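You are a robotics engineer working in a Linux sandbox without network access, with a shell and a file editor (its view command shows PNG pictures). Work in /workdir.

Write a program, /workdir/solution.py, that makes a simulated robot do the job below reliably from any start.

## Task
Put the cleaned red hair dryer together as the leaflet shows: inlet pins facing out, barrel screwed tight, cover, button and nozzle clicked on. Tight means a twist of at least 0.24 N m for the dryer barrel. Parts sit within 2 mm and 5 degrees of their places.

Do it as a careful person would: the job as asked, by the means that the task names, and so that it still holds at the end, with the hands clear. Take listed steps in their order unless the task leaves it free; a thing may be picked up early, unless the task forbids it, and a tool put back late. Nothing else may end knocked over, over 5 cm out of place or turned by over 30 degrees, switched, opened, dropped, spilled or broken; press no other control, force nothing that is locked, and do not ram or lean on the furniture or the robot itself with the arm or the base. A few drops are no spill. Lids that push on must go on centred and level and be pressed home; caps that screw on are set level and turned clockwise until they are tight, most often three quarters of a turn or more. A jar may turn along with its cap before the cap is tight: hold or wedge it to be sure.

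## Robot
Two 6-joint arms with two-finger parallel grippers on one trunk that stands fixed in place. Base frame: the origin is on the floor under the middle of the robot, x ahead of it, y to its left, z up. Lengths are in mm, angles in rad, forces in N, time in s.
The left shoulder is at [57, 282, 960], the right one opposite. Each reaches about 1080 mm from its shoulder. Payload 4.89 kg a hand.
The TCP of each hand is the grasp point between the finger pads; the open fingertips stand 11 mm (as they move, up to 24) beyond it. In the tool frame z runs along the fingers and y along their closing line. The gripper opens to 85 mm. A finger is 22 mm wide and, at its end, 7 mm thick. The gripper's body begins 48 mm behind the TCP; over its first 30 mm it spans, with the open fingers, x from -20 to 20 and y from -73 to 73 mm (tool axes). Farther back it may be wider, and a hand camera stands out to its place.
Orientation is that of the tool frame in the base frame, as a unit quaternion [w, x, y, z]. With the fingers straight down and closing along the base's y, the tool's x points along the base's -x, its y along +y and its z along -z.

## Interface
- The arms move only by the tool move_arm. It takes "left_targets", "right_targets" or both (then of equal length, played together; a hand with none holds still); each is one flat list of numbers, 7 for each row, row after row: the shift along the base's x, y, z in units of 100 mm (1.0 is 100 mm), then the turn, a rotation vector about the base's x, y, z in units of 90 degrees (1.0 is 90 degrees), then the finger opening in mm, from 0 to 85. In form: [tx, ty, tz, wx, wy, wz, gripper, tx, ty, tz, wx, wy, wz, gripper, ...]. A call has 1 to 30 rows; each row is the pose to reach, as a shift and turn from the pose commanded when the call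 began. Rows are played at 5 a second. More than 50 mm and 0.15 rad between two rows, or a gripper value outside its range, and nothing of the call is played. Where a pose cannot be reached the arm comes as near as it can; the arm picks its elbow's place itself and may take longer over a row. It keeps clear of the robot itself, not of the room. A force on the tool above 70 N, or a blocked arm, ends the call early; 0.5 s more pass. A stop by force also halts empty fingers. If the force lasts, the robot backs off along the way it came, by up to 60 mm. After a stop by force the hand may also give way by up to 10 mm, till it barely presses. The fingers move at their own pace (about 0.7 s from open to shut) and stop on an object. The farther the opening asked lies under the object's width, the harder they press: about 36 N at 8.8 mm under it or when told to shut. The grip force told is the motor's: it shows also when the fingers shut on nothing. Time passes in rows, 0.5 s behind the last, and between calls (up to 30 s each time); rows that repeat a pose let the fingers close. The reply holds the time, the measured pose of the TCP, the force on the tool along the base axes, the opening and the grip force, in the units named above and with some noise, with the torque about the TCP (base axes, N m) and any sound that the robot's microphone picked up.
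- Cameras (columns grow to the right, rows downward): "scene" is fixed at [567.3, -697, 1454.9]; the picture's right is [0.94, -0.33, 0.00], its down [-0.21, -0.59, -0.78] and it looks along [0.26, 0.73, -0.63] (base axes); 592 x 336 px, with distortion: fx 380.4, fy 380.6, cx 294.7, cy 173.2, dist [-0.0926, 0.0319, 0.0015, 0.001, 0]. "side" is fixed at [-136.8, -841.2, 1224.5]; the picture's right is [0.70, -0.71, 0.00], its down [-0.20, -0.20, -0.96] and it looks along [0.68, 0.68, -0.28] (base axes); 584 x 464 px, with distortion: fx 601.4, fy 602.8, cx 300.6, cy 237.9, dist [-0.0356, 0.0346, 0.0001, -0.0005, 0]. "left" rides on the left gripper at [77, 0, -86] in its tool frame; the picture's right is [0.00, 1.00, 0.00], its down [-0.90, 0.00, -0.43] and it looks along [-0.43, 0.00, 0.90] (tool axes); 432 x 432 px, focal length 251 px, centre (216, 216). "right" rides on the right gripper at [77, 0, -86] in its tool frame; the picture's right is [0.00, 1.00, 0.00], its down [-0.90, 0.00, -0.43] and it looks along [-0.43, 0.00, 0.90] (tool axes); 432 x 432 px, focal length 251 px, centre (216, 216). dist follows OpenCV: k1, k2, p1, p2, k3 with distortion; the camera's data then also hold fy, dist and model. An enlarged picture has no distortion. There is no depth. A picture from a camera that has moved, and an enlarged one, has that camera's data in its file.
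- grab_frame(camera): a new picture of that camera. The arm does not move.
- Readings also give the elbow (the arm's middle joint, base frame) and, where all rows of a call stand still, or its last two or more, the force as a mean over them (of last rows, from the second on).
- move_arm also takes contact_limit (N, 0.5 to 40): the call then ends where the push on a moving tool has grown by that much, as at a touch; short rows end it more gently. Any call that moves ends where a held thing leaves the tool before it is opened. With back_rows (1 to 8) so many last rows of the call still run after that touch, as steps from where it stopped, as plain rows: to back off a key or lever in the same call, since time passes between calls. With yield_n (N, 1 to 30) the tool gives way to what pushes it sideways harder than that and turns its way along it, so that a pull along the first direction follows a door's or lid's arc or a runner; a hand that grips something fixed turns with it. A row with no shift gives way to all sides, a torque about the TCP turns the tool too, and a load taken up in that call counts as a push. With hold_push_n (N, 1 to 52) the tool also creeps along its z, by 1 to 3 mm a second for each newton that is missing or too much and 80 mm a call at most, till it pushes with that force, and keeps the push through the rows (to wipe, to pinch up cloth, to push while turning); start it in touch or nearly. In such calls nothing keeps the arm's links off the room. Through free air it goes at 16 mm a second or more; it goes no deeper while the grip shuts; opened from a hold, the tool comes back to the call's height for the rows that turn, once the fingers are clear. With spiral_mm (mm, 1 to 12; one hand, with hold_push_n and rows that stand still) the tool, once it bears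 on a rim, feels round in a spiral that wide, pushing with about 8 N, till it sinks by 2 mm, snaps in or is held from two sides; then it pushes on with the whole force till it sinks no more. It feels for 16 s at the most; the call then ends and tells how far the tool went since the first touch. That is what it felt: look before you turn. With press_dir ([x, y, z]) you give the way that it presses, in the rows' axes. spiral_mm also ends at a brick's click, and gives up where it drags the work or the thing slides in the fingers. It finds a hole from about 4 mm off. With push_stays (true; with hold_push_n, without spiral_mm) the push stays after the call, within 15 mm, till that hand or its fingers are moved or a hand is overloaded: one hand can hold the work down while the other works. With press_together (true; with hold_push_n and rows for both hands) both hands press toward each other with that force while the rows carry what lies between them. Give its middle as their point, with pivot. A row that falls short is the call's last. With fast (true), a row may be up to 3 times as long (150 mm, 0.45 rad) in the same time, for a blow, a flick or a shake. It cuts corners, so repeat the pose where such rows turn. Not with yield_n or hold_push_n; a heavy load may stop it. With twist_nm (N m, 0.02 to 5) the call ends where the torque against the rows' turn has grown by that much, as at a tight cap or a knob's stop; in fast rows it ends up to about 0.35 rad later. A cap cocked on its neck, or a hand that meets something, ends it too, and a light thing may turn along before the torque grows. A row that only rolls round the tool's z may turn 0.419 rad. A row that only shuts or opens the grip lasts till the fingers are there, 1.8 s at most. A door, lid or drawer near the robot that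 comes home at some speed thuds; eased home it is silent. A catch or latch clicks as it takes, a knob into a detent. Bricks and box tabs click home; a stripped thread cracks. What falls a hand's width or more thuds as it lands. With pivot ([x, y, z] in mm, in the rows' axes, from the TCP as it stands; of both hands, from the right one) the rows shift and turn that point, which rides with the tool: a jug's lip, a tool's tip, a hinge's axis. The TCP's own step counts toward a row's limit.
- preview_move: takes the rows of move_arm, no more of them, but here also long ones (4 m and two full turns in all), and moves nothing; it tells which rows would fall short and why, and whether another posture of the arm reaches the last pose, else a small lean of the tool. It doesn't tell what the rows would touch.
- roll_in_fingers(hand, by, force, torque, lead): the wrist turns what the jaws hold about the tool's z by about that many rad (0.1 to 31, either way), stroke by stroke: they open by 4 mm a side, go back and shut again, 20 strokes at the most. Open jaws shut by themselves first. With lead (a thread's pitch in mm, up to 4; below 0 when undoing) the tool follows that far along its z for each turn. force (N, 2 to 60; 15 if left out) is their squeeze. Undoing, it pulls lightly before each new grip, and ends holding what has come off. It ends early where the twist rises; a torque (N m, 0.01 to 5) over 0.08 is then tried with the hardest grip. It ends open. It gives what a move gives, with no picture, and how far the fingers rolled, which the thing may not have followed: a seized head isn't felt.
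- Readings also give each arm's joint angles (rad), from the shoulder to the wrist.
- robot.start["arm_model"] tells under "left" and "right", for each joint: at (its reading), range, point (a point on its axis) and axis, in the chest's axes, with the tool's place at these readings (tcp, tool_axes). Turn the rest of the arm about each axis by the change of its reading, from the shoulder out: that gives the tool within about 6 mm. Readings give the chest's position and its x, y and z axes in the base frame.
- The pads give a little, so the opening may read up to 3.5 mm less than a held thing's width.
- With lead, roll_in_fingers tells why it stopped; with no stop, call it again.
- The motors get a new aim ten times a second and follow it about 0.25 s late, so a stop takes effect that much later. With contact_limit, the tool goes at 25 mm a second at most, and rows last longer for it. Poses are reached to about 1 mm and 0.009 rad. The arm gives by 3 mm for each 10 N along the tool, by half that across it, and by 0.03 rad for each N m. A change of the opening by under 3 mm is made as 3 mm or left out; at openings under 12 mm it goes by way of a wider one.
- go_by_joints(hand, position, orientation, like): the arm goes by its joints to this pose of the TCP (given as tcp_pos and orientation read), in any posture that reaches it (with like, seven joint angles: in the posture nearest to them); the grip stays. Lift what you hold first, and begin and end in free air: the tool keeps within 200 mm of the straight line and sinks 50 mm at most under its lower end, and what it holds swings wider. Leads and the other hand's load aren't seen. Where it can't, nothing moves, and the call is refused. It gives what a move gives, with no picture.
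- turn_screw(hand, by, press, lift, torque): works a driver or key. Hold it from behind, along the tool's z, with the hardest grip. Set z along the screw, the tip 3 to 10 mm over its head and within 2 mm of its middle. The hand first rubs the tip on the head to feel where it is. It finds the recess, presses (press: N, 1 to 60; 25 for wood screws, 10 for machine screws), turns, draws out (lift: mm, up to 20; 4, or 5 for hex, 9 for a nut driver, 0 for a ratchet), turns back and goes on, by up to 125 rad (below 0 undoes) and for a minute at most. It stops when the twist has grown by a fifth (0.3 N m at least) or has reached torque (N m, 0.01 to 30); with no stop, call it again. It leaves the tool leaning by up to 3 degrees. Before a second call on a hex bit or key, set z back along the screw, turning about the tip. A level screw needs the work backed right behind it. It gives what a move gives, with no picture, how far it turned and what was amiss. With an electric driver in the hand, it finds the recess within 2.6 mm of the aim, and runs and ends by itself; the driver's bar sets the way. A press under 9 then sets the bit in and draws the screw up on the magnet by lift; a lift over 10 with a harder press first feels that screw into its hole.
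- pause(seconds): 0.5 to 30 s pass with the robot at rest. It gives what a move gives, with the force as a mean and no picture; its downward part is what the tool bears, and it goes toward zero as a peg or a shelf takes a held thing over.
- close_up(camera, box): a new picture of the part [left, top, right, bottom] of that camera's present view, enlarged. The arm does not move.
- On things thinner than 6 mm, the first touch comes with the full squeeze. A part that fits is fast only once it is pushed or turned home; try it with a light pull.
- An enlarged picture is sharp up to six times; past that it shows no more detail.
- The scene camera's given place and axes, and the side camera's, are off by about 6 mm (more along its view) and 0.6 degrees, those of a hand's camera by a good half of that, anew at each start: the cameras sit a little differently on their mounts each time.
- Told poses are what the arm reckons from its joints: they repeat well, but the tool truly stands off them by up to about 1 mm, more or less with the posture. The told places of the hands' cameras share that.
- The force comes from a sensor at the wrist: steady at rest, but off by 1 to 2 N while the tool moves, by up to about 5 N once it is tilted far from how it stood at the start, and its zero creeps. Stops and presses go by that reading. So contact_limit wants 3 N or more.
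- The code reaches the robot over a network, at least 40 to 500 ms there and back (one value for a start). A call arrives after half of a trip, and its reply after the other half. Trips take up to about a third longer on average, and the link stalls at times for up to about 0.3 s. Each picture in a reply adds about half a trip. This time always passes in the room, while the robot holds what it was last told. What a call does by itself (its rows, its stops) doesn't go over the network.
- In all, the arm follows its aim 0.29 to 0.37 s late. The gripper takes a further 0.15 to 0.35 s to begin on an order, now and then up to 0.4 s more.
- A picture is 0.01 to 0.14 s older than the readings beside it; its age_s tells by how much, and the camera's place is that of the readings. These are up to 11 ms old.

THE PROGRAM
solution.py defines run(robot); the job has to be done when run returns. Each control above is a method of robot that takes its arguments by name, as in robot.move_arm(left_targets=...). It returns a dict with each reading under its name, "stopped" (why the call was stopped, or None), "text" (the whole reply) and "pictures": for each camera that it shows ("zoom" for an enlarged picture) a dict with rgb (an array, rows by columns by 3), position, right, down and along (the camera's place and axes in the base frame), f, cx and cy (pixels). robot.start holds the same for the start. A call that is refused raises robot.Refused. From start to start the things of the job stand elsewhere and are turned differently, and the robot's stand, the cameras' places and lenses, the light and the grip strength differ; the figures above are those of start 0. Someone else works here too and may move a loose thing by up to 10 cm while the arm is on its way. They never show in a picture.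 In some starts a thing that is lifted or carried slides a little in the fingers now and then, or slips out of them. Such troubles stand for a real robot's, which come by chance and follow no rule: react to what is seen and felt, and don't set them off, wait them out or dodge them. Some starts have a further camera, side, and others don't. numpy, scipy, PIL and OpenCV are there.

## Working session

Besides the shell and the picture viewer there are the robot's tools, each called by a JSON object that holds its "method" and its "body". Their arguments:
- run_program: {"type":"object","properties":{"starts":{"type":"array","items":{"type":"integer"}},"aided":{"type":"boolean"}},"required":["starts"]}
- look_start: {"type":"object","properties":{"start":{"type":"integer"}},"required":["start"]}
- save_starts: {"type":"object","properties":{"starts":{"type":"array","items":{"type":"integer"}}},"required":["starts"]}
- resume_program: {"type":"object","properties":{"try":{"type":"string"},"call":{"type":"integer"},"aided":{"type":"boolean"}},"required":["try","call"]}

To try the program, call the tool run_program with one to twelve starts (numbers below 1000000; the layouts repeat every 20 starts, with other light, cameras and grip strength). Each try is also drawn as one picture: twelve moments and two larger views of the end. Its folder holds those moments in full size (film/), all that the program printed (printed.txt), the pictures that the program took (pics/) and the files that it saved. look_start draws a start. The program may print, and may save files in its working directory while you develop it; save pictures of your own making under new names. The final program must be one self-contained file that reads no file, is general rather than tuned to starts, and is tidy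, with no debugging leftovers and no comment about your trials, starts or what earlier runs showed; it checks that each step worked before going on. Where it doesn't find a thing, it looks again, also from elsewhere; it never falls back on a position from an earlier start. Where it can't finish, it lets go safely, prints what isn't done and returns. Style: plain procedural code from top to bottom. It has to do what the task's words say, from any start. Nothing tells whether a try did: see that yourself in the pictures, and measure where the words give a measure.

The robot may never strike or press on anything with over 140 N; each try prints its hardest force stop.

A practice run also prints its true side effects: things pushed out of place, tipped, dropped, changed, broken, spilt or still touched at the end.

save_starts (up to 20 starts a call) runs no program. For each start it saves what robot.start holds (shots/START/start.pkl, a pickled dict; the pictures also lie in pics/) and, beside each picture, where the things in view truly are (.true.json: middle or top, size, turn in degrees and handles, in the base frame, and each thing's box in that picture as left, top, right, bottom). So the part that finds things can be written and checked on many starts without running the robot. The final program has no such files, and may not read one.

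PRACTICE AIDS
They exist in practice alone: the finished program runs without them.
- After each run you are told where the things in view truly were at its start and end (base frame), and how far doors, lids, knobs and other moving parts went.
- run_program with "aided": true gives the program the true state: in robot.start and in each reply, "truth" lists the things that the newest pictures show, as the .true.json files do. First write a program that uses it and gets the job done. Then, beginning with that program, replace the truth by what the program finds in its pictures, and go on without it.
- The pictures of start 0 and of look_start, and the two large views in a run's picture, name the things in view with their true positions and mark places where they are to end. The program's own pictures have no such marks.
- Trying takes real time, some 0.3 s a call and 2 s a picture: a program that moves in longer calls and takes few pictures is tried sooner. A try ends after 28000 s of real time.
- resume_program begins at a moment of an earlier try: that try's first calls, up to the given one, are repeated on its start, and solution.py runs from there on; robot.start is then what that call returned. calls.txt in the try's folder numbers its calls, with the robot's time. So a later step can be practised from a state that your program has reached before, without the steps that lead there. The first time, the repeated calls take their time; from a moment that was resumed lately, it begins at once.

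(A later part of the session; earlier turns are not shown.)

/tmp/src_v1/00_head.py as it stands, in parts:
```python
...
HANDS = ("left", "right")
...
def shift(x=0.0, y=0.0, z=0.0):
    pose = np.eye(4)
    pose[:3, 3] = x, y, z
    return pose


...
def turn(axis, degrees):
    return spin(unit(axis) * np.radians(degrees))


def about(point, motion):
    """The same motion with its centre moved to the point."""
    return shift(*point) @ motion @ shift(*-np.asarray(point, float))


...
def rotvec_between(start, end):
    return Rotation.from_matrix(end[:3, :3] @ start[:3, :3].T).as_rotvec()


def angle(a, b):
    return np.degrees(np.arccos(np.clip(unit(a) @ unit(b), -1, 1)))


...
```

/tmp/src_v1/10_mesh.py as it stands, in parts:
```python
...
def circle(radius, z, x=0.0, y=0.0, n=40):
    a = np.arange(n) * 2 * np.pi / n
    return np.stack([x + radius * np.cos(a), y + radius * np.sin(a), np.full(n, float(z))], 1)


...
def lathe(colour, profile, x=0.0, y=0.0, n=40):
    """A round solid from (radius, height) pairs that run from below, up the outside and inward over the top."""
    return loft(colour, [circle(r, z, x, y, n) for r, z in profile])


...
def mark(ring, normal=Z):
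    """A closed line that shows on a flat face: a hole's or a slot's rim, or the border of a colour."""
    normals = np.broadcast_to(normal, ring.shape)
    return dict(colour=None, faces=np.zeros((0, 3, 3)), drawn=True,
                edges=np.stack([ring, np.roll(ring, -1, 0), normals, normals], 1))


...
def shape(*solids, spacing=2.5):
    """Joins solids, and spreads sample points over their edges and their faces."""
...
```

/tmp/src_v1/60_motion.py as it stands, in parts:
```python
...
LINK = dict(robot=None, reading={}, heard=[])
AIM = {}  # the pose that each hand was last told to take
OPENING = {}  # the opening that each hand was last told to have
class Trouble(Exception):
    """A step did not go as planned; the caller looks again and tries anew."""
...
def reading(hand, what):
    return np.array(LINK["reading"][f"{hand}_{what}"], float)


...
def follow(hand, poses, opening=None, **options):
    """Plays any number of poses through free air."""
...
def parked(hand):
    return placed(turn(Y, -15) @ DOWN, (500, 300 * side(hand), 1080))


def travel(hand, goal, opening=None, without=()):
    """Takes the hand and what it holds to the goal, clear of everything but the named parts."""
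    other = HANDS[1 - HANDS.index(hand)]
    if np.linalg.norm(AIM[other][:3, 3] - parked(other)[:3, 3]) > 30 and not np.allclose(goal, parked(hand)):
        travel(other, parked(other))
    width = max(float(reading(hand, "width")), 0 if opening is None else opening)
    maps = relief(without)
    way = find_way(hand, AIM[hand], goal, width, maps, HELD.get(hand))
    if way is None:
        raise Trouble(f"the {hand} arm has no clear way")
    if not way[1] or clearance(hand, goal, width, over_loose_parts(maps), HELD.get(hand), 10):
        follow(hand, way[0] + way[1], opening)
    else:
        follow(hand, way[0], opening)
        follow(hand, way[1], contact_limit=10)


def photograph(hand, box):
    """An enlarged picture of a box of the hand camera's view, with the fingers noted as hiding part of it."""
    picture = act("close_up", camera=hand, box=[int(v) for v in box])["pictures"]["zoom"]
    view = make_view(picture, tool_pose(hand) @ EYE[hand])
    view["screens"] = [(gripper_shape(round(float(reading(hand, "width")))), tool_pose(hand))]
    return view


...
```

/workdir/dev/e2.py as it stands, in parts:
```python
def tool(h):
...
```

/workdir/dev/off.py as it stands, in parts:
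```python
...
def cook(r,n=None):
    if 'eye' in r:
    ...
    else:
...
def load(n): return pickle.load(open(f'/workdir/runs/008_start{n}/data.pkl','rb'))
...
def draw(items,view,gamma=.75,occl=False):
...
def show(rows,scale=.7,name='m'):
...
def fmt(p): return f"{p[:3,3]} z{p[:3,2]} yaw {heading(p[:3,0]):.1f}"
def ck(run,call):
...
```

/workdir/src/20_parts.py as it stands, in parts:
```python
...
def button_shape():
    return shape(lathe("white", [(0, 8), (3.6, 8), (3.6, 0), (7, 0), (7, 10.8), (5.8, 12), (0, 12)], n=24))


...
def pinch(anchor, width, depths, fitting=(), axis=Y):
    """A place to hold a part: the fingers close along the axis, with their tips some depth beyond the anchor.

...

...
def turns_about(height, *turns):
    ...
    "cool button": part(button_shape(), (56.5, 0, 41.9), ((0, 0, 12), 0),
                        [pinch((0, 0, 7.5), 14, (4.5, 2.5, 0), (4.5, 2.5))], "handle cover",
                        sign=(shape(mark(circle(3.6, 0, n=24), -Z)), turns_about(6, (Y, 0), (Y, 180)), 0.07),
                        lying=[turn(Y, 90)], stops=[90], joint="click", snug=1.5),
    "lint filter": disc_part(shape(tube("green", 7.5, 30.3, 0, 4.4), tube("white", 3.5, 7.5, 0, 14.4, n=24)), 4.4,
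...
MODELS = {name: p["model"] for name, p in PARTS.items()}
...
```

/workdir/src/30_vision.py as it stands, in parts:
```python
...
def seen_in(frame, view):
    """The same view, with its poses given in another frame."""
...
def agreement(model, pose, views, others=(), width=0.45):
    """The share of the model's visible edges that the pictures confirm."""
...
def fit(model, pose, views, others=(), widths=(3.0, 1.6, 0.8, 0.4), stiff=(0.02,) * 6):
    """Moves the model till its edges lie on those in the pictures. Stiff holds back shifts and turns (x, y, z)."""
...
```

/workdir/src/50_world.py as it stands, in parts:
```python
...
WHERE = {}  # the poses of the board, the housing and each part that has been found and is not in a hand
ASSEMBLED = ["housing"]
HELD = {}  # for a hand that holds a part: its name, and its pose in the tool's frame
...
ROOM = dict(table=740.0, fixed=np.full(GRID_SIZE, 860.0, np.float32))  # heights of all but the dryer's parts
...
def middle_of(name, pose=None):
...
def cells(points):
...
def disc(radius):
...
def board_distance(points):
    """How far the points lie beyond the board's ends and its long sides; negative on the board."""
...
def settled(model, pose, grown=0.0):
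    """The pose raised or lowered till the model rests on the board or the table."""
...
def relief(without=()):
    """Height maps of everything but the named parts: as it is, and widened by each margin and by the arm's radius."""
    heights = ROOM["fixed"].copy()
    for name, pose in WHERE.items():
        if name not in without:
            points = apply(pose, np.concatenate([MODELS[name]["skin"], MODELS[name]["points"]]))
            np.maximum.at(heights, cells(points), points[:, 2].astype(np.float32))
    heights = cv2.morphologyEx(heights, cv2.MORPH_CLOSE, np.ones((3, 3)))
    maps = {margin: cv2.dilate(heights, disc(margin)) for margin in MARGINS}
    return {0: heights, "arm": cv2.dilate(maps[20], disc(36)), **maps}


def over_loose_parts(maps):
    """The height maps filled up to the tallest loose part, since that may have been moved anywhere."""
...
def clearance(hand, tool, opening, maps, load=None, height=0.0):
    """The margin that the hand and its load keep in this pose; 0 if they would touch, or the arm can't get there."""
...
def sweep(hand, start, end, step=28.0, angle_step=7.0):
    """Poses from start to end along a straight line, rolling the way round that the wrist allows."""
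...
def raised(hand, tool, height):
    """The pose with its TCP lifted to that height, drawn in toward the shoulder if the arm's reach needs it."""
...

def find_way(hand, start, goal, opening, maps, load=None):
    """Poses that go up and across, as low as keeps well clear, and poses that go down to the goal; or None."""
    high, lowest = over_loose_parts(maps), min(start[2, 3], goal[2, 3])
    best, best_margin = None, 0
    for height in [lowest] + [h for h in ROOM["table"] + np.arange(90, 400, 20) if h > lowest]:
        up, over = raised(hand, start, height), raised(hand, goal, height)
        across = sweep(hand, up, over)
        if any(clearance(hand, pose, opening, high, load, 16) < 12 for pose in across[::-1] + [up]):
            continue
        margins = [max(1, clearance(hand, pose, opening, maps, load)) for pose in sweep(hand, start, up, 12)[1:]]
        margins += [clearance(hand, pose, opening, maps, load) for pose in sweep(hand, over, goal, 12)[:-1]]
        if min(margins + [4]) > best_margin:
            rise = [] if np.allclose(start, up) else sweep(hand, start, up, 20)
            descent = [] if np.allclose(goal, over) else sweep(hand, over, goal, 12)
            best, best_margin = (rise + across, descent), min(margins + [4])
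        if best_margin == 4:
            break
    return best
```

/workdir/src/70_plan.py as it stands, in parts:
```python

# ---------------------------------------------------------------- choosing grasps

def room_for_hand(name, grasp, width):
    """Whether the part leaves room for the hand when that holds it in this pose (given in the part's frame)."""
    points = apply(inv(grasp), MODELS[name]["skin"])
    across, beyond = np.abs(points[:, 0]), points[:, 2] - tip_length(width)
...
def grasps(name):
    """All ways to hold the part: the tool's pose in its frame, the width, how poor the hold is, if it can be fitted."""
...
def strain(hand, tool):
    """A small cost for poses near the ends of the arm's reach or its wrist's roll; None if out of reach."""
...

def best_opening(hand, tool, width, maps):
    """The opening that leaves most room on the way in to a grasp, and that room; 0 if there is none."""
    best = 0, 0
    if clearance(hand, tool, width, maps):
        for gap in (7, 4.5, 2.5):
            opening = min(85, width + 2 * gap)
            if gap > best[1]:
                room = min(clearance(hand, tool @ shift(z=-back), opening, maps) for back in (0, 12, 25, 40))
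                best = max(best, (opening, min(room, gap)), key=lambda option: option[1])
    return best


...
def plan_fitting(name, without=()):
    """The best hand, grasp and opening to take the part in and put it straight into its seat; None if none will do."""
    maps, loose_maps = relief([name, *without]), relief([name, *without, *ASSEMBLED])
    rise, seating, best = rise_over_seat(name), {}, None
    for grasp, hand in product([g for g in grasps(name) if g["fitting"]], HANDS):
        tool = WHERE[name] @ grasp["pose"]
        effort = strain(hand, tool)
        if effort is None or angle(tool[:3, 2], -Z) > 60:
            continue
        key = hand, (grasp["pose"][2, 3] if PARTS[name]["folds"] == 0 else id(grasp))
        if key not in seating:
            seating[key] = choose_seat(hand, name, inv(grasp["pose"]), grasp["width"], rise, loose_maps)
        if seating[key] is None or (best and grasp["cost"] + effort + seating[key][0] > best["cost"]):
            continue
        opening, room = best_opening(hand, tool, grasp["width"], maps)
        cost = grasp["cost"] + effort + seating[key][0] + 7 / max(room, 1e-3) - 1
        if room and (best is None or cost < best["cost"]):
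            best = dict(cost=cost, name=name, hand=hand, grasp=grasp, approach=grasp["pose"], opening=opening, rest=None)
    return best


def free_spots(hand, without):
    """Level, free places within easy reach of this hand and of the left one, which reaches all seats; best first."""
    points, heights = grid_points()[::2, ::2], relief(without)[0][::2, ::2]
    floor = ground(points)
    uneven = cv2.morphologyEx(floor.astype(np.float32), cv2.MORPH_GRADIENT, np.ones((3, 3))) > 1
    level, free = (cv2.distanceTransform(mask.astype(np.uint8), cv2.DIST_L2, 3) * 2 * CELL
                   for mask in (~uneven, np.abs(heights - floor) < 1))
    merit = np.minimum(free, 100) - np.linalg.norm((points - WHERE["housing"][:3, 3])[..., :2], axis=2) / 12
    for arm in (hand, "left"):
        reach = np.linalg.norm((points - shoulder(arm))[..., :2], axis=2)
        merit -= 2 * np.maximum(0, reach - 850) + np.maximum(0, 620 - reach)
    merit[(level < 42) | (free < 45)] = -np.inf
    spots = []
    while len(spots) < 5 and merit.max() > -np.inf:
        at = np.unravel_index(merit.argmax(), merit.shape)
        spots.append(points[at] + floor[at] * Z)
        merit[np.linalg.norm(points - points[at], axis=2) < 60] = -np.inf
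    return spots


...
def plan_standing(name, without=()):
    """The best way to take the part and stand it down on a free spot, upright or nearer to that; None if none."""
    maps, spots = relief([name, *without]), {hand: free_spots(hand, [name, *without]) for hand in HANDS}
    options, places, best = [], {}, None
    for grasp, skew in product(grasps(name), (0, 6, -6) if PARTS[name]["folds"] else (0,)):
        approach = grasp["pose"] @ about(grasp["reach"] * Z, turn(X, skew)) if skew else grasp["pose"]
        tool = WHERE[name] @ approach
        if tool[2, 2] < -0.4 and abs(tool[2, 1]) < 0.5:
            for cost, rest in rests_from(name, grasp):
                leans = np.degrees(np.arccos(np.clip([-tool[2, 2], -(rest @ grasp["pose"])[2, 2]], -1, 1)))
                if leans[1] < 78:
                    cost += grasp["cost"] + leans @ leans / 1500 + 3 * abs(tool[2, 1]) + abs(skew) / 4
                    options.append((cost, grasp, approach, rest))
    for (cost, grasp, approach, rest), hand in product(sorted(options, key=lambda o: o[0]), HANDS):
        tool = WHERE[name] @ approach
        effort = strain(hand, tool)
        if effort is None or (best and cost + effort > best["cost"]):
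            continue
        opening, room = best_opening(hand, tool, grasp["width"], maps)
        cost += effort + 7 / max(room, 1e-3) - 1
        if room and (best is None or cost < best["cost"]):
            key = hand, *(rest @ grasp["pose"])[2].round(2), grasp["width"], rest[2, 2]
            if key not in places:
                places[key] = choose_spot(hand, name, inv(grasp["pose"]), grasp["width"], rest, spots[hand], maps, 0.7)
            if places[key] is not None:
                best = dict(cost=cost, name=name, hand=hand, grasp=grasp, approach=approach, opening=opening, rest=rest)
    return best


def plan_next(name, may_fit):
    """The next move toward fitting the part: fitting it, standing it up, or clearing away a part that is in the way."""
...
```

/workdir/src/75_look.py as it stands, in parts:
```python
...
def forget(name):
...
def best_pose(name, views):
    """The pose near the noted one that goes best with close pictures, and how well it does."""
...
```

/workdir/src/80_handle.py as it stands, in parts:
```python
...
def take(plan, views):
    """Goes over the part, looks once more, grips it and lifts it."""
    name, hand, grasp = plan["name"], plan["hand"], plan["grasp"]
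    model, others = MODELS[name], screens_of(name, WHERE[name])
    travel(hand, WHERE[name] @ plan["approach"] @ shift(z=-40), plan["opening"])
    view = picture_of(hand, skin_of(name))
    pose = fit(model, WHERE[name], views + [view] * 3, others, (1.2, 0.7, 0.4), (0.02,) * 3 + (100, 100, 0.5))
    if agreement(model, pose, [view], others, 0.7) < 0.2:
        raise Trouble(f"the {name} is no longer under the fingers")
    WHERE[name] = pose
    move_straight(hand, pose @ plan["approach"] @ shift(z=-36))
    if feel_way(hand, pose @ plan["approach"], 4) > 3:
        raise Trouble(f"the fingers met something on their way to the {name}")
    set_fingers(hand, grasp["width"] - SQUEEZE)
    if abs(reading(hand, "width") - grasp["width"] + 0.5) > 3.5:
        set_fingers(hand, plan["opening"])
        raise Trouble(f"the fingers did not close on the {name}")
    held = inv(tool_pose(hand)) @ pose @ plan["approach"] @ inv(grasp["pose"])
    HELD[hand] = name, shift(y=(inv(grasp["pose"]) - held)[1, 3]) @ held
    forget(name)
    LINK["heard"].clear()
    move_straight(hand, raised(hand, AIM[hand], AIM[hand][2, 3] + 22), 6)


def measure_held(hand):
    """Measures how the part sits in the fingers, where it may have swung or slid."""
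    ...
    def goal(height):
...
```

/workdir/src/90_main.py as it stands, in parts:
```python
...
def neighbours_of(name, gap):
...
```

View /workdir/pics/m.png

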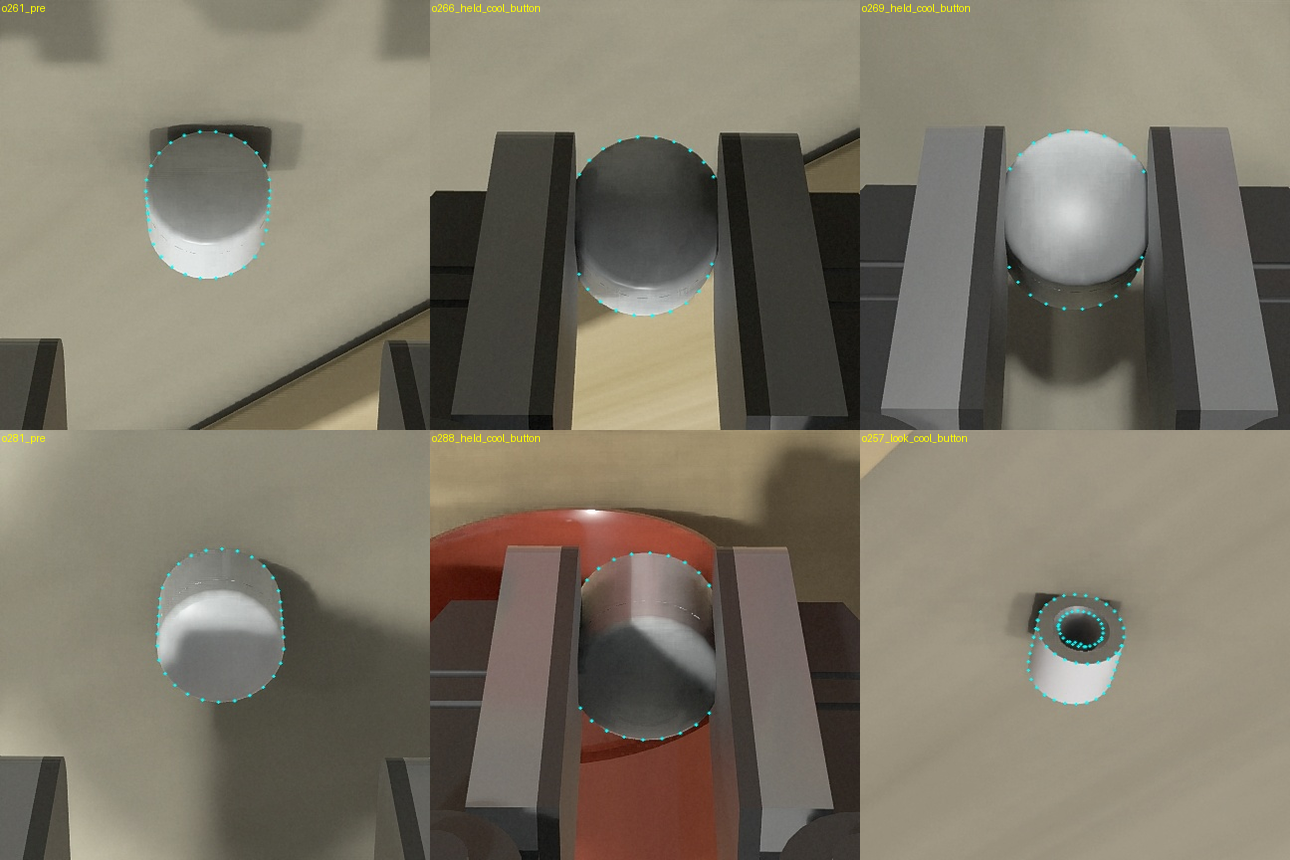

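```bash
cd /workdir && cp -r src /tmp/src_before_ctx && python3 - <<'EOF'
import re
def sub(f,a,b,n=1):
    s=open(f).read(); assert s.count(a)>=1,(f,a); 
    assert n!=1 or s.count(a)==1,(f,a,s.count(a))
    open(f,'w').write(s.replace(a,b))
# --- ways
sub('src/50_world.py','''    return {0: heights, "arm": cv2.dilate(maps[20], disc(36)), **maps}''',
'''    passing = cv2.dilate(maps[20], disc(34))
    return {0: heights, "passing arm": passing, "arm": cv2.dilate(passing, disc(12)), **maps}''')
s=open('src/50_world.py').read()
i=s.index('def find_way(')
s=s[:i]+'''def find_way(hand, start, goal, openings, maps, load=None):
    """Poses that go up, across as low as keeps well clear, and down to the goal; or None.

    The fingers have the first of the openings on the way up, and the second on the way down.
    """
    maps = dict(maps, arm=maps["passing arm"])
    high, lowest = over_loose_parts(maps), min(start[2, 3], goal[2, 3])
    best, best_margin = None, 0
    for height in [lowest] + [h for h in ROOM["table"] + np.arange(90, 400, 20) if h > lowest]:
        up, over = raised(hand, start, height), raised(hand, goal, height)
        across = sweep(hand, up, over)
        if any(clearance(hand, pose, max(openings), high, load, 16) < 12 for pose in across[::-1] + [up]):
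            continue
        margins = [max(1, clearance(hand, pose, openings[0], maps, load)) for pose in sweep(hand, start, up, 12)[1:]]
        margins += [clearance(hand, pose, openings[1], maps, load) for pose in sweep(hand, over, goal, 12)[:-1]]
        if min(margins + [4]) > best_margin:
            rise = [] if np.allclose(start, up) else sweep(hand, start, up, 20)
            descent = [] if np.allclose(goal, over) else sweep(hand, over, goal, 12)
            best, best_margin = (rise, across, descent), min(margins + [4])
        if best_margin == 4:
            break
    return best
'''
open('src/50_world.py','w').write(s)
s=open('src/60_motion.py').read()
i=s.index('def travel('); j=s.index('def photograph(')
s=s[:i]+'''def travel(hand, goal, opening=None):
    """Takes the hand and what it holds to the goal, clear of everything; the fingers take the opening on the way."""
    other = HANDS[1 - HANDS.index(hand)]
    if np.linalg.norm(AIM[other][:3, 3] - parked(other)[:3, 3]) > 30 and not np.allclose(goal, parked(hand)):
        travel(other, parked(other))
    width, maps = float(reading(hand, "width")), relief()
    openings = width, width if opening is None else opening
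    way = find_way(hand, AIM[hand], goal, openings, maps, HELD.get(hand))
    if way is None:
        raise Trouble(f"the {hand} arm has no clear way")
    rise, across, descent = way
    if rise and openings[1] > width + 3:
        follow(hand, rise)
    else:
        across = rise + across
    if not descent or clearance(hand, goal, max(openings), over_loose_parts(maps), HELD.get(hand), 10):
        follow(hand, across + descent, opening)
    else:
        follow(hand, across + across[-1:] * (3 - len(across)), opening)
        follow(hand, descent, contact_limit=10)


'''+s[j:]
open('src/60_motion.py','w').write(s)
# --- spots, failed grasps
sub('src/70_plan.py','''    for arm in (hand, "left"):
        reach''','''    merit -= 2 * np.maximum(0, board_distance(points)[..., 0])
    for arm in (hand, "left"):
        reach''')
sub('src/70_plan.py','''# ---------------------------------------------------------------- choosing grasps
''','''# ---------------------------------------------------------------- choosing grasps

FAILED = []  # the tool's poses in grasps that did not work

''')
sub('src/70_plan.py','''def best_opening(''','''def doubt(tool):
    """A cost for a grasp that is much like some that have failed."""
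    return 3 * sum(np.linalg.norm(pose[:3, 3] - tool[:3, 3]) < 12 and np.linalg.norm(rotvec_between(pose, tool)) < 0.3
                   for pose in FAILED)


def best_opening(''')
sub('src/70_plan.py','''        cost = grasp["cost"] + effort + seating[key][0] + 7 / max(room, 1e-3) - 1''','''        cost = grasp["cost"] + effort + seating[key][0] + doubt(tool) + 7 / max(room, 1e-3) - 1''')
sub('src/70_plan.py','''        cost += effort + 7 / max(room, 1e-3) - 1''','''        cost += effort + doubt(tool) + 7 / max(room, 1e-3) - 1''')
sub('src/80_handle.py','''    travel(hand, WHERE[name] @ plan["approach"] @ shift(z=-40), plan["opening"])
''','''    FAILED.append(WHERE[name] @ plan["approach"])
    travel(hand, WHERE[name] @ plan["approach"] @ shift(z=-40), plan["opening"])
''')
sub('src/80_handle.py','''    forget(name)
    LINK["heard"].clear()''','''    forget(name)
    FAILED.pop()
    LINK["heard"].clear()''')
# --- button
sub('src/20_parts.py','''    return shape(lathe("white", [(0, 8), (3.6, 8), (3.6, 0), (7, 0), (7, 10.8), (5.8, 12), (0, 12)], n=24))''',
'''    return shape(lathe("white", [(0, 8), (3.6, 8), (3.6, 0), (7, 0), (7, 10.8), (5.8, 12), (0, 12)], n=24),
                 mark(circle(6.5, 11.6, n=24)))''')
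sub('src/20_parts.py','''[pinch((0, 0, 7.5), 14, (4.5, 2.5, 0), (4.5, 2.5))], "handle cover",''','''[pinch((0, 0, 7.5), 14, (4.5, 2), (4.5, 2.5)), pinch((0, 0, 4.5), 14, [2])], "handle cover",
                        alike=turns_about(6, *[(axis, 90) for axis in circle(1, 0, n=12)]),''')
sub('src/20_parts.py','''lying=[turn(Y, 90)], stops=[90], joint="click", snug=1.5),''','''lying=[turn(Y, 90)], stops=(20, 120), joint="click", snug=1.5),''')
EOF
grep -n "travel(" src/*.py | grep -v "def travel" | cut -c1-170; ls runs/024_start227/pics | sed -n 100,104p
```

```text
src/60_motion.py:80:        travel(other, parked(other))
src/60_motion.py:167:    travel(hand, tool, 85)
src/75_look.py:18:            travel(hand, found[0], 85)
src/80_handle.py:40:    travel(hand, WHERE[name] @ plan["approach"] @ shift(z=-40), plan["opening"])
src/80_handle.py:107:    travel(hand, shift(z=14) @ pose @ inv(held))
src/80_handle.py:229:            travel(hand, shift(z=height) @ seat_poses(name)[choice[1]] @ grasp["pose"], grasp["width"] + 10)
src/80_handle.py:257:        travel(hand, hover_pose(hand, goal(rise + 20), 40 - 10 * attempt))
src/90_main.py:10:        travel(hand, shift(-40 * (attempt % 3)) @ over_table(250 * side(hand)), 85)
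src/90_main.py:92:            travel(hand, parked(hand), 85)
109_zoom.png
110_zoom.json
110_zoom.png
114_zoom.json
114_zoom.png
```

```bash
cd /workdir && cat >> dev/off.py <<'EOF'
def rec(run):
    return {r['call']:r for r in pickle.load(open(f'/workdir/runs/{run}/record.pkl','rb'))}
def view_of(run,r):
    rgb=cv2.imread(f'/workdir/runs/{run}/pics/{r["call"]:03d}_zoom.png')[...,::-1].copy()
    return cook(dict(r,rgb=rgb))
def state(r):
    WHERE.clear(); WHERE.update(r['WHERE']); HELD.clear(); HELD.update(r['HELD']); ASSEMBLED[:]=r['ASSEMBLED']; ROOM['table']=r['table']
EOF
cat > /tmp/btn.py <<'EOF'
exec(open('/workdir/dev/off.py').read())
run='024_start227'; R=rec(run); name='cool button'
ck(run,197)
for calls in ((199,201),(152,154),(252,254),(275,277)):
    calls=[c for c in R if calls[0]-1<=c<=calls[1]]
    state(R[calls[-1]]); views=[view_of(run,R[c]) for c in calls]
    t=time.time(); p,s=best_pose(name,views); print(calls,fmt(WHERE[name]),'->',fmt(p),round(s,2),round(time.time()-t,1))
ims=[]
for c in (266,269,288):
    r=R[c]; state(r); v=view_of(run,r); h=r['hand']
    if c==269: HELD[h]=R[266]['HELD'][h]
    LINK['reading']={h+'_width':13.6}; OPENING[h]=5
    tool_pose=lambda hand: r['tool']; picture_of=lambda *a: v
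    p0=HELD[h][1]; measure_held(h); p=HELD[h][1]; print(c,fmt(p0),'->',fmt(p),agreement(MODELS[name],r['tool']@p,[v]))
    ims.append(draw([(MODELS[name],r['tool']@p)],v,occl=True))
show([ims],.8)
ck(run,149); WHERE[name]=R[159]['WHERE'][name]
for yaw in range(0,360,45):
    WHERE[name]=about(middle_of(name),turn(Z,45))@WHERE[name]
    t=time.time(); p=plan_standing(name); T=WHERE[name]@p['approach']
    print(WHERE[name][:3,2],p['hand'],'lean',round(angle(T[:3,2],-Z)),'rest',round(angle(p['rest'][:3,2],Z)),'reach',p['grasp']['reach'],round(p['cost'],1),round(time.time()-t,1))
WHERE[name]=settled(MODELS[name],shift(*middle_of(name))@turn(X,180))
p=plan_standing(name); T=WHERE[name]@p['approach']; print(WHERE[name][:3,2],p['hand'],'lean',round(angle(T[:3,2],-Z)),'rest',round(angle(p['rest'][:3,2],Z)),'reach',p['grasp']['reach'],round(p['cost'],1))
EOF
python3 /tmp/btn.py
```

```text
[199, 201] [ 791.91 -381.59  746.63] z[0.57 0.81 0.12] yaw 54.1 -> [ 832.46 -375.59  742.23] z[-0.14 -0.71  0.69] yaw -3.5 0.27 0.9[ WARN:0@1.695] global loadsave.cpp:275 findDecoder imread_('/workdir/runs/024_start227/pics/154_zoom.png'): can't open/read file: check file path/integrity
Traceback (most recent call last):
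  File "/tmp/btn.py", line 6, in <module>
    state(R[calls[-1]]); views=[view_of(run,R[c]) for c in calls]
                                ~~~~~~~^^^^^^^^^^
  File "<string>", line 44, in view_of
TypeError: 'NoneType' object is not subscriptable
```

View /workdir/pics/m.png

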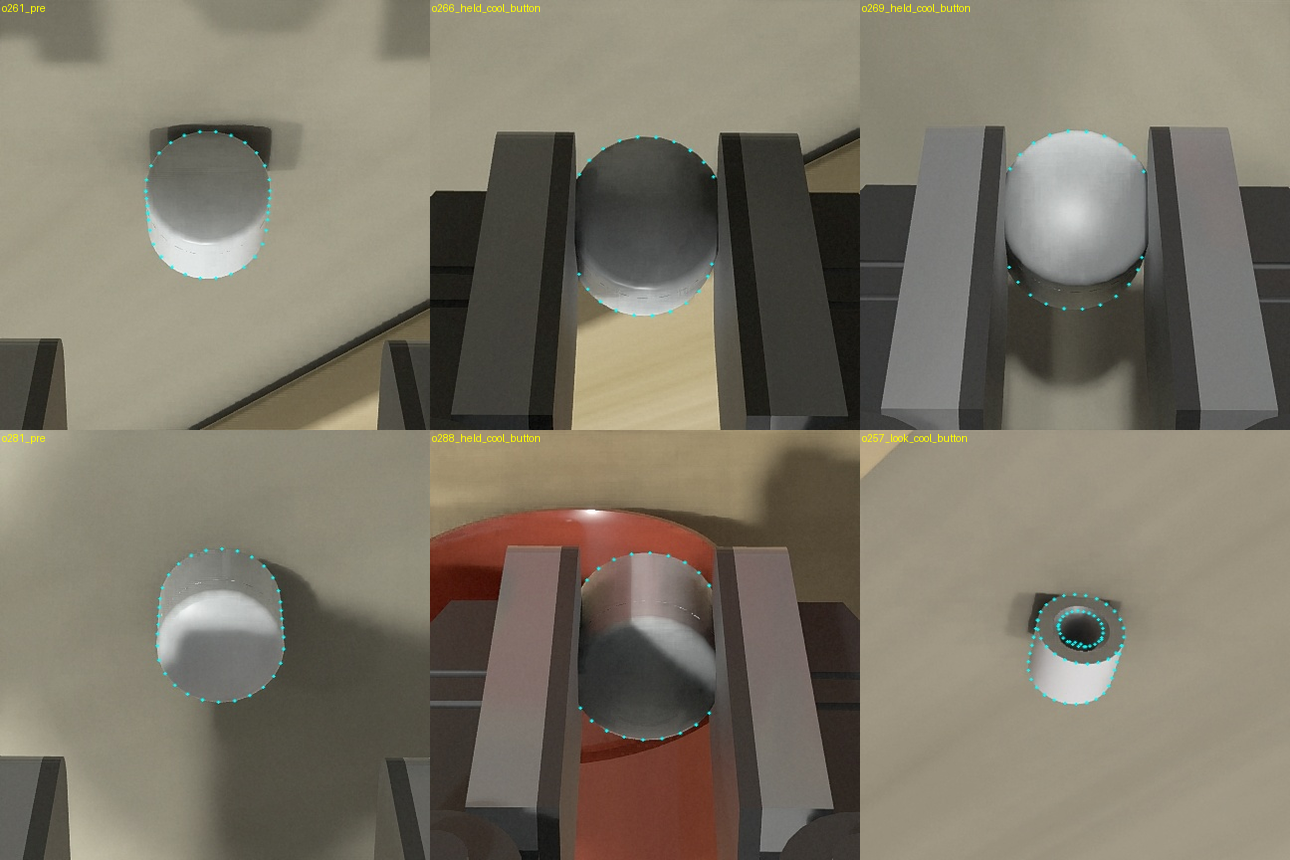

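```bash
cd /workdir && ls runs/024_start227/pics/*.png | wc -l; ls runs/024_start227/pics/*.png | sed 's#.*/##; s/_zoom.png//' | sort -n | tr '\n' ' ' | cut -c1-700; echo; python3 -c "
import pickle;print([r['call'] for r in pickle.load(open('runs/024_start227/record.pkl','rb'))][:130])"
```

```text
297
000_left.png 000_right.png 000_scene.png 000_side.png 005 006 007 011 012 013 017 018 019 020 022 025 027 028 029 030 033 034 035 036 038 039 040 041 045 046 047 048 051 052 053 054 056 057 058 059 062 064 068 077 078 090 093 095 099 109 110 114 123 125 129 137 138 149 152 155 163 164 178 180 182 186 196 197 198 199 201 202 203 204 206 207 208 209 213 214 215 216 218 219 220 221 223 224 225 226 229 231 234 240 242 243 246 253 254 255 256 258 259 260 261 263 264 265 266 270 271 272 273 275 276 277 278 280 281 282 283 285 287 291 295 301 304 311 313 317 325 326 345 347 350 357 358 361 374 377 380 386 387 398 400 403 408 411 412 418 419 420 421 423 424 425 426 428 429 430 431 434 435 436 437 43

[4, 5, 6, 9, 10, 11, 14, 15, 16, 17, 19, 21, 23, 24, 25, 26, 28, 29, 30, 31, 33, 34, 35, 36, 39, 40, 41, 42, 44, 45, 46, 47, 49, 50, 51, 52, 54, 56, 59, 66, 67, 77, 79, 81, 84, 92, 93, 96, 104, 106, 109, 116, 117, 127, 129, 132, 139, 140, 152, 154, 156, 159, 168, 169, 170, 171, 173, 174, 175, 176, 178, 179, 180, 181, 184, 185, 186, 187, 189, 190, 191, 192, 194, 195, 196, 197, 199, 201, 204, 209, 211, 212, 215, 221, 222, 223, 224, 226, 227, 228, 229, 231, 232, 233, 234, 237, 238, 239, 240, 242, 243, 244, 245, 247, 248, 249, 250, 252, 254, 257, 261, 266, 269, 275, 277, 281, 288, 289, 307, 309]
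```

```bash
cd /workdir && python3 - <<'EOF'
s=open('dev/off.py').read()
i=s.index('def rec(run)'); j=s.index('def state(r)')
s=s[:i]+'''def rec(run):
    files=sorted(glob.glob(f'/workdir/runs/{run}/pics/*_zoom.png'),key=lambda f:int(f.split('/')[-1].split('_')[0]))
    R=pickle.load(open(f'/workdir/runs/{run}/record.pkl','rb'))
    return {r['call']:dict(r,file=f) for r,f in zip(R[::-1],files[::-1])}
def view_of(run,r): return cook(dict(r,rgb=cv2.imread(r['file'])[...,::-1].copy()))
'''+s[j:]
open('dev/off.py','w').write(s)
EOF
sed -i 's/calls=\[c for c in R if/calls=[c for c in sorted(R) if/' /tmp/btn.py; python3 /tmp/btn.py
```

```text
[199, 201] [ 791.91 -381.59  746.63] z[0.57 0.81 0.12] yaw 54.1 -> [ 791.71 -381.45  746.76] z[0.63 0.77 0.11] yaw -20.4 0.62 0.9
[152, 154] [ 799.3  -366.36  746.05] z[-0.27 -0.96  0.07] yaw -111.4 -> [ 796.04 -377.26  746.7 ] z[0.29 0.96 0.03] yaw 106.0 0.69 0.7
[252, 254] [675.96 -20.85 740.98] z[0.49 0.29 0.82] yaw 85.8 -> [683.14 -24.82 746.36] z[-0.5   0.86  0.09] yaw 83.5 0.58 0.9
[275, 277] [679.35 -18.72 735.89] z[-0. -0.  1.] yaw 60.1 -> [682.56 -23.83 739.88] z[0. 0. 1.] yaw -9.8 0.65 0.9
266 [-5.24  0.   29.14] z[ 0.76 -0.   -0.65] yaw 0.1 -> [-4.4  -0.13 27.3 ] z[ 0.75  0.01 -0.66] yaw 0.7 0.5783839984961358
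269 [-5.24  0.   29.14] z[ 0.76 -0.   -0.65] yaw 0.1 -> [-3.56 -0.12 26.4 ] z[ 0.73  0.01 -0.69] yaw 0.7 0.5167488427923365
288 [-0.15  0.   27.26] z[ 0.  0. -1.] yaw 160.1 -> [ 0.47  0.02 25.73] z[ 0.09  0.01 -1.  ] yaw 160.1 0.5470625757814482
[-0.48  0.88 -0.02] right lean 31 rest 20 reach 22.6 8.3 1.8
[-0.96  0.28 -0.02] right lean 31 rest 20 reach 22.6 8.9 1.1
[-0.88 -0.48 -0.02] right lean 19 rest 91 reach 22.6 17.6 1.6
[-0.28 -0.96 -0.02] right lean 9 rest 91 reach 20.1 16.6 1.1
[ 0.48 -0.88 -0.02] right lean 9 rest 91 reach 20.1 16.4 1.1Traceback (most recent call last):
  File "/tmp/btn.py", line 20, in <module>
    t=time.time(); p=plan_standing(name); T=WHERE[name]@p['approach']
                                                        ~^^^^^^^^^^^^
TypeError: 'NoneType' object is not subscriptable
```

```bash
cd /workdir && cat > /tmp/btn2.py <<'EOF'
exec(open('/workdir/dev/off.py').read())
run='024_start227'; R=rec(run); name='cool button'
ck(run,149); WHERE[name]=R[159]['WHERE'][name]
print([(n,(middle_of(n)-middle_of(name)).round()) for n in neighbours_of(name,80)])
WHERE[name]=about(middle_of(name),turn(Z,225))@WHERE[name]
def tell():
    t=time.time(); p=plan_next(name,False)
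    if p is None: return print('none')
    T=WHERE[p['name']]@p['approach']
    print(WHERE[name][:3,2],p['name'],p['hand'],'lean',round(angle(T[:3,2],-Z)),'rest',round(angle(p['rest'][:3,2],Z)),'reach',p['grasp']['reach'],round(p['cost'],1),round(time.time()-t,1))
for yaw in range(0,135,45):
    WHERE[name]=about(middle_of(name),turn(Z,45))@WHERE[name]; tell()
WHERE[name]=settled(MODELS[name],shift(*middle_of(name))@turn(X,180)); tell()
for yaw in range(0,360,45):
    WHERE[name]=settled(MODELS[name],shift(683,-24,750)@turn(Z,yaw)@turn(X,90)); tell()
# the rim
import os
data=[]
for d in sorted(glob.glob('/workdir/runs/02[04]_start*')):
    run=os.path.basename(d)
    try: R=rec(run)
    except Exception: continue
    cs=[c for c in sorted(R) if any(v[0]==name and abs(v[1][2,2])>.97 for v in R[c]['HELD'].values())]
    if cs: r=R[cs[0]]; data.append((seen_in(r['tool'],view_of(run,r)),r['HELD'][r['hand']][1]))
body=lathe("white", [(0, 8), (3.6, 8), (3.6, 0), (7, 0), (7, 10.8), (5.8, 12), (0, 12)], n=24)
for rim in (None,(6.5,11.6),(6.5,12),(6.8,12),(6.2,12),(7,11.6),(6.8,11.3)):
    m=shape(body,*([mark(circle(*rim,n=24))] if rim else []))
    out=[]
    for v,p in data:
        f=fit(m,p,[v],widths=(1.1,0.6,0.4,0.3),stiff=(0.3,0.3,0.3,3,0.3,1))
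        out.append((*(f-p)[:3,3],np.degrees(f[0,2]-p[0,2]),agreement(m,f,[v])))
    print(rim,len(out),np.mean(out,0),np.std(out,0))
EOF
python3 /tmp/btn2.py
```

```text
[]
none
[ 0.88  0.48 -0.02] cool button right lean 31 rest 20 reach 22.6 8.2 2.9
[ 0.28  0.96 -0.02] cool button right lean 31 rest 20 reach 22.6 8.3 3.0
[ 0. -0. -1.] cool button right lean 30 rest 120 reach 22.6 15.6 2.0
[ 0. -1.  0.] cool button left lean 30 rest 20 reach 22.6 8.1 2.2
[ 0.71 -0.71  0.  ] cool button left lean 20 rest 20 reach 22.6 8.3 2.0
[ 1. -0.  0.] cool button right lean 20 rest 20 reach 22.6 8.3 1.6
[0.71 0.71 0.  ] cool button right lean 20 rest 20 reach 22.6 8.3 1.5
[0. 1. 0.] cool button right lean 30 rest 20 reach 22.6 8.2 2.9
[-0.71  0.71  0.  ] cool button left lean 30 rest 20 reach 22.6 8.0 2.6
[-1.  0.  0.] cool button right lean 30 rest 20 reach 22.6 8.0 3.0
[-0.71 -0.71  0.  ] cool button right lean 30 rest 20 reach 22.6 8.0 2.4
None 12 [ 0.03  0.03  0.05 -0.11  0.36] [0.3  0.16 0.54 0.22 0.08]
(6.5, 11.6) 12 [ 0.39  0.   -0.86  4.07  0.45] [0.37 0.06 1.04 2.28 0.08]
(6.5, 12) 12 [ 0.17 -0.04 -0.57  4.9   0.45] [0.39 0.14 1.09 2.77 0.08]
(6.8, 12) 12 [-0.36 -0.03  0.46  3.57  0.43] [0.31 0.06 0.8  2.8  0.08]
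(6.2, 12) 12 [ 0.6  -0.   -1.27  4.95  0.44] [0.45 0.06 1.25 2.82 0.08]
(7, 11.6) 12 [-0.4  -0.08  0.76  1.53  0.43] [0.23 0.18 0.61 2.32 0.08]
(6.8, 11.3) 12 [ 0.09 -0.14 -0.16  2.14  0.45] [0.26 0.39 0.77 1.51 0.08]
```

```bash
cd /workdir && cat > /tmp/btn3.py <<'EOF'
exec(open('/workdir/dev/off.py').read())
run='024_start227'; R=rec(run); name='cool button'
ck(run,149); WHERE[name]=R[159]['WHERE'][name]
WHERE[name]=about(middle_of(name),turn(Z,270))@WHERE[name]
print(fmt(WHERE[name]),WHERE['board'][:3,3],ROOM['table'])
maps=relief([name]); i,j=cells(middle_of(name)); np.set_printoptions(linewidth=250); print((maps[0][i-30:i+31:6,j-40:j+41:4]-ROOM['table']).round().astype(int))
for g in grasps(name):
    T=WHERE[name]@g['pose']
    if T[2,2]<-.9 and abs(T[2,1])<.1: print(fmt(T),g['reach'],strain('right',T),best_opening('right',T,14,maps))
import os
data=[]
for d in sorted(glob.glob('/workdir/runs/02[04]_start*')):
    run=os.path.basename(d)
    try: R=rec(run)
    except Exception: continue
    cs=[c for c in sorted(R) if any(v[0]==name and abs(v[1][2,2])>.97 for v in R[c]['HELD'].values())]
    if cs: r=R[cs[0]]; data.append((seen_in(r['tool'],view_of(run,r)),r['HELD'][r['hand']][1]))
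body=lathe("white", [(0, 8), (3.6, 8), (3.6, 0), (7, 0), (7, 10.8), (5.8, 12), (0, 12)], n=24)
for rim in ((6.9,11),(7,11),(6.8,11),(6.9,10.6),(6.7,10.6)):
  for sw in (.3,3):
    m=shape(body,*([mark(circle(*rim,n=24))] if rim else []))
    out=[]
    for v,p in data:
        f=fit(m,p,[v],widths=(1.1,0.6,0.4,0.3),stiff=(0.3,0.3,0.3,3,sw,1))
        out.append((*(f-p)[:3,3],np.degrees(f[0,2]-p[0,2]),agreement(m,f,[v])))
    print(rim,sw,len(out),np.mean(out,0),np.std(out,0))
EOF
python3 /tmp/btn3.py
```

```text
[ 791.97 -369.84  746.79] z[ 0.96 -0.28 -0.02] yaw 101.6 [789.05  74.71 750.71] 738.7135944419052
[[150 150   0   0   0   0   0   0   0   0   0   0   0   0   0   0  12  12  12  12  12]
 [150 150 150   0   0   0   0   0   0   0   0   0   0   0   0   0  12  12  12  12  12]
 [150 150 150   0   0   0   0   0   0   0   0   0   0   0   0   0  12  12  12  12  12]
 [150 150 150   0   0   0   0   0   0   0   0   0   0   0   0   0  12  12  12  12  12]
 [150 150 150 150   0   0   0   0   0   0   0   0   0   0   0   0  12  12  12  12  12]
 [150 150 150   0   0   0   0   0   0   0   0   0   0   0   0   0  12  12  12  12  12]
 [150 150 150   0   0   0   0   0   0   0   0   0   0   0   0   0  12  12  12  12  12]
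 [150 150 150   0   0   0   0   0   0   0   0   0   0   0   0   0  12  12  12  12  12]
 [150 140 130   0   0   0   0   0   0   0   0   0   0   0   0   0  12  12  12  12  12]
 [140 120 100   0   0   0   0   0   0   0   0   0   0   0   0   0  12  12  12  12  12]
 [120 100  70   0   0   0   0   0   0   0   0   0   0   0   0   0  12  12  12  12  12]]
[ 805.88 -374.52  765.43] z[-0.33  0.13 -0.93] yaw -15.8 20.1 None (0, 0)
[ 805.88 -374.52  765.43] z[-0.33  0.13 -0.93] yaw 164.2 20.1 0.027947903068023493 (0, 0)
[ 806.72 -374.84  767.77] z[-0.33  0.13 -0.93] yaw -15.8 22.6 None (0, 0)
[ 806.72 -374.84  767.77] z[-0.33  0.13 -0.93] yaw 164.2 22.6 0.02789647696927013 (0, 0)
[ 802.64 -373.6   766.39] z[-0.17  0.08 -0.98] yaw -16.1 20.1 None (0, 0)
[ 802.64 -373.6   766.39] z[-0.17  0.08 -0.98] yaw 163.9 20.1 0.03231805937291533 (0, 0)
[ 803.08 -373.8   768.85] z[-0.17  0.08 -0.98] yaw -16.1 22.6 None (0, 0)
[ 803.08 -373.8   768.85] z[-0.17  0.08 -0.98] yaw 163.9 22.6 0.0322763736344817 (0, 0)
[ 799.3  -372.62  766.76] z[-0.01  0.03 -1.  ] yaw -16.4 20.1 None (0, 0)
[ 799.3  -372.62  766.76] z[-0.01  0.03 -1.  ] yaw 163.6 20.1 0.03616821556647395 (0, 0)
[ 799.31 -372.7   769.25] z[-0.01  0.03 -1.  ] yaw -16.4 22.6 None (0, 0)
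[ 799.31 -372.7   769.25] z[-0.01  0.03 -1.  ] yaw 163.6 22.6 0.0361430412773769 (0, 0)
[ 795.95 -371.63  766.51] z[ 0.16 -0.02 -0.99] yaw -16.7 20.1 None (0, 0)
[ 795.95 -371.63  766.51] z[ 0.16 -0.02 -0.99] yaw 163.3 20.1 0.03928892861912096 (0, 0)
[ 795.55 -371.59  768.97] z[ 0.16 -0.02 -0.99] yaw -16.7 22.6 None (0, 0)
[ 795.55 -371.59  768.97] z[ 0.16 -0.02 -0.99] yaw 163.3 22.6 0.03928679843268492 (0, 0)
[ 792.69 -370.64  765.65] z[ 0.32 -0.07 -0.94] yaw -17.0 20.1 None (0, 0)
[ 792.69 -370.64  765.65] z[ 0.32 -0.07 -0.94] yaw 163.0 20.1 0.04142257342171656 (0, 0)
[ 791.89 -370.48  768.02] z[ 0.32 -0.07 -0.94] yaw -17.0 22.6 None (0, 0)
[ 791.89 -370.48  768.02] z[ 0.32 -0.07 -0.94] yaw 163.0 22.6 0.041448695114252115 (0, 0)
[ 803.84 -373.99  767.82] z[-0.33  0.13 -0.93] yaw -15.8 22.6 None (0, 0)
[ 803.84 -373.99  767.82] z[-0.33  0.13 -0.93] yaw 164.2 22.6 0.028007904944572004 (0, 0)
[ 800.2  -372.95  768.9 ] z[-0.17  0.08 -0.98] yaw -16.1 22.6 None (0, 0)
[ 800.2  -372.95  768.9 ] z[-0.17  0.08 -0.98] yaw 163.9 22.6 0.032406273053545896 (0, 0)
[ 796.44 -371.86  769.3 ] z[-0.01  0.03 -1.  ] yaw -16.4 22.6 None (0, 0)
[ 796.44 -371.86  769.3 ] z[-0.01  0.03 -1.  ] yaw 163.6 22.6 0.03629158317136335 (0, 0)
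[ 792.67 -370.74  769.02] z[ 0.16 -0.02 -0.99] yaw -16.7 22.6 None (0, 0)
[ 792.67 -370.74  769.02] z[ 0.16 -0.02 -0.99] yaw 163.3 22.6 0.03945327608900102 (0, 0)
[ 789.01 -369.63  768.06] z[ 0.32 -0.07 -0.94] yaw -17.0 22.6 None (0, 0)
[ 789.01 -369.63  768.06] z[ 0.32 -0.07 -0.94] yaw 163.0 22.6 0.04163091941710734 (0, 0)
(6.9, 11) 0.3 12 [ 0.11  0.02 -0.08  0.72  0.45] [0.25 0.12 0.73 1.6  0.08]
(6.9, 11) 3 12 [ 0.15  0.07 -0.02  0.25  0.45] [0.28 0.27 0.71 0.29 0.08]
(7, 11) 0.3 12 [-0.01 -0.02  0.21  0.13  0.45] [0.2  0.05 0.67 1.71 0.08]
(7, 11) 3 12 [0.   0.07 0.24 0.12 0.45] [0.24 0.28 0.66 0.26 0.09]
(6.8, 11) 0.3 12 [ 0.26 -0.05 -0.4   1.23  0.46] [0.26 0.11 0.8  1.81 0.08]
(6.8, 11) 3 12 [ 0.31  0.06 -0.29  0.37  0.45] [0.31 0.21 0.78 0.31 0.08]
(6.9, 10.6) 0.3 12 [ 0.32 -0.02 -0.35 -0.05  0.43] [0.26 0.04 0.73 1.28 0.1 ]
(6.9, 10.6) 3 12 [ 0.29 -0.04 -0.34  0.    0.42] [0.35 0.14 0.75 0.26 0.1 ]
(6.7, 10.6) 0.3 12 [ 0.15 -0.04 -0.14  0.71  0.39] [0.23 0.15 0.67 1.53 0.08]
(6.7, 10.6) 3 12 [ 0.16 -0.03 -0.09  0.26  0.38] [0.29 0.17 0.64 0.3  0.08]
```

```bash
cd /workdir && python3 - <<'EOF'
import json,glob
for d in sorted(glob.glob('shots/*'),key=lambda s:int(s.split('/')[1]))[:20]:
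    seen={}
    for f in glob.glob(d+'/**/*.true.json',recursive=True):
        j=json.load(open(f)); L=j if isinstance(j,list) else j.get('things',j.get('truth'))
        for t in L: seen[t['name']]=t
    o=[(n,{k:v for k,v in t.items() if k not in('name','box')}) for n,t in seen.items() if not any(w in n for w in('switch','dryer','inlet','cover','button','filter','guard','fan','coil','sleeve','grille','leaflet','board'))]
    print(d,str(o)[:230])
EOF
```

```text
shots/0 []
shots/1 []
shots/2 [('yellow t-shirt', {'centre': [853.0, -535.0, 775.0], 'corners': [[863.0, -648.0, 750.0], [961.0, -594.0, 744.0], [875.0, -445.0, 752.0], [744.0, -466.0, 743.0]], 'top_z': 869.0, 'own_corners': [[773.0, -529.0, 742.0], [852.0, -5
shots/3 []
shots/4 [('yellow t-shirt', {'centre': [853.0, -485.0, 775.0], 'corners': [[863.0, -598.0, 750.0], [961.0, -544.0, 744.0], [875.0, -395.0, 752.0], [744.0, -416.0, 743.0]], 'top_z': 869.0, 'own_corners': [[773.0, -479.0, 742.0], [852.0, -4
shots/5 []
shots/6 []
shots/7 [('yellow t-shirt', {'centre': [853.0, -535.0, 775.0], 'corners': [[863.0, -648.0, 750.0], [961.0, -594.0, 744.0], [875.0, -445.0, 752.0], [744.0, -466.0, 743.0]], 'top_z': 869.0, 'own_corners': [[773.0, -529.0, 742.0], [852.0, -5
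shots/8 []
shots/9 []
shots/10 []
shots/11 []
shots/12 []
shots/13 [('yellow t-shirt', {'centre': [853.0, -535.0, 775.0], 'corners': [[863.0, -648.0, 750.0], [961.0, -594.0, 744.0], [875.0, -445.0, 752.0], [744.0, -466.0, 743.0]], 'top_z': 869.0, 'own_corners': [[773.0, -529.0, 742.0], [852.0, -5
shots/14 []
shots/15 [('yellow t-shirt', {'centre': [853.0, -535.0, 775.0], 'corners': [[863.0, -648.0, 750.0], [961.0, -594.0, 744.0], [875.0, -445.0, 752.0], [744.0, -466.0, 743.0]], 'top_z': 869.0, 'own_corners': [[773.0, -529.0, 742.0], [852.0, -5
shots/16 []
shots/17 [('yellow t-shirt', {'centre': [853.0, -485.0, 775.0], 'corners': [[863.0, -598.0, 750.0], [961.0, -544.0, 744.0], [875.0, -395.0, 752.0], [744.0, -416.0, 743.0]], 'top_z': 869.0, 'own_corners': [[773.0, -479.0, 742.0], [852.0, -4
shots/18 []
shots/19 []
```

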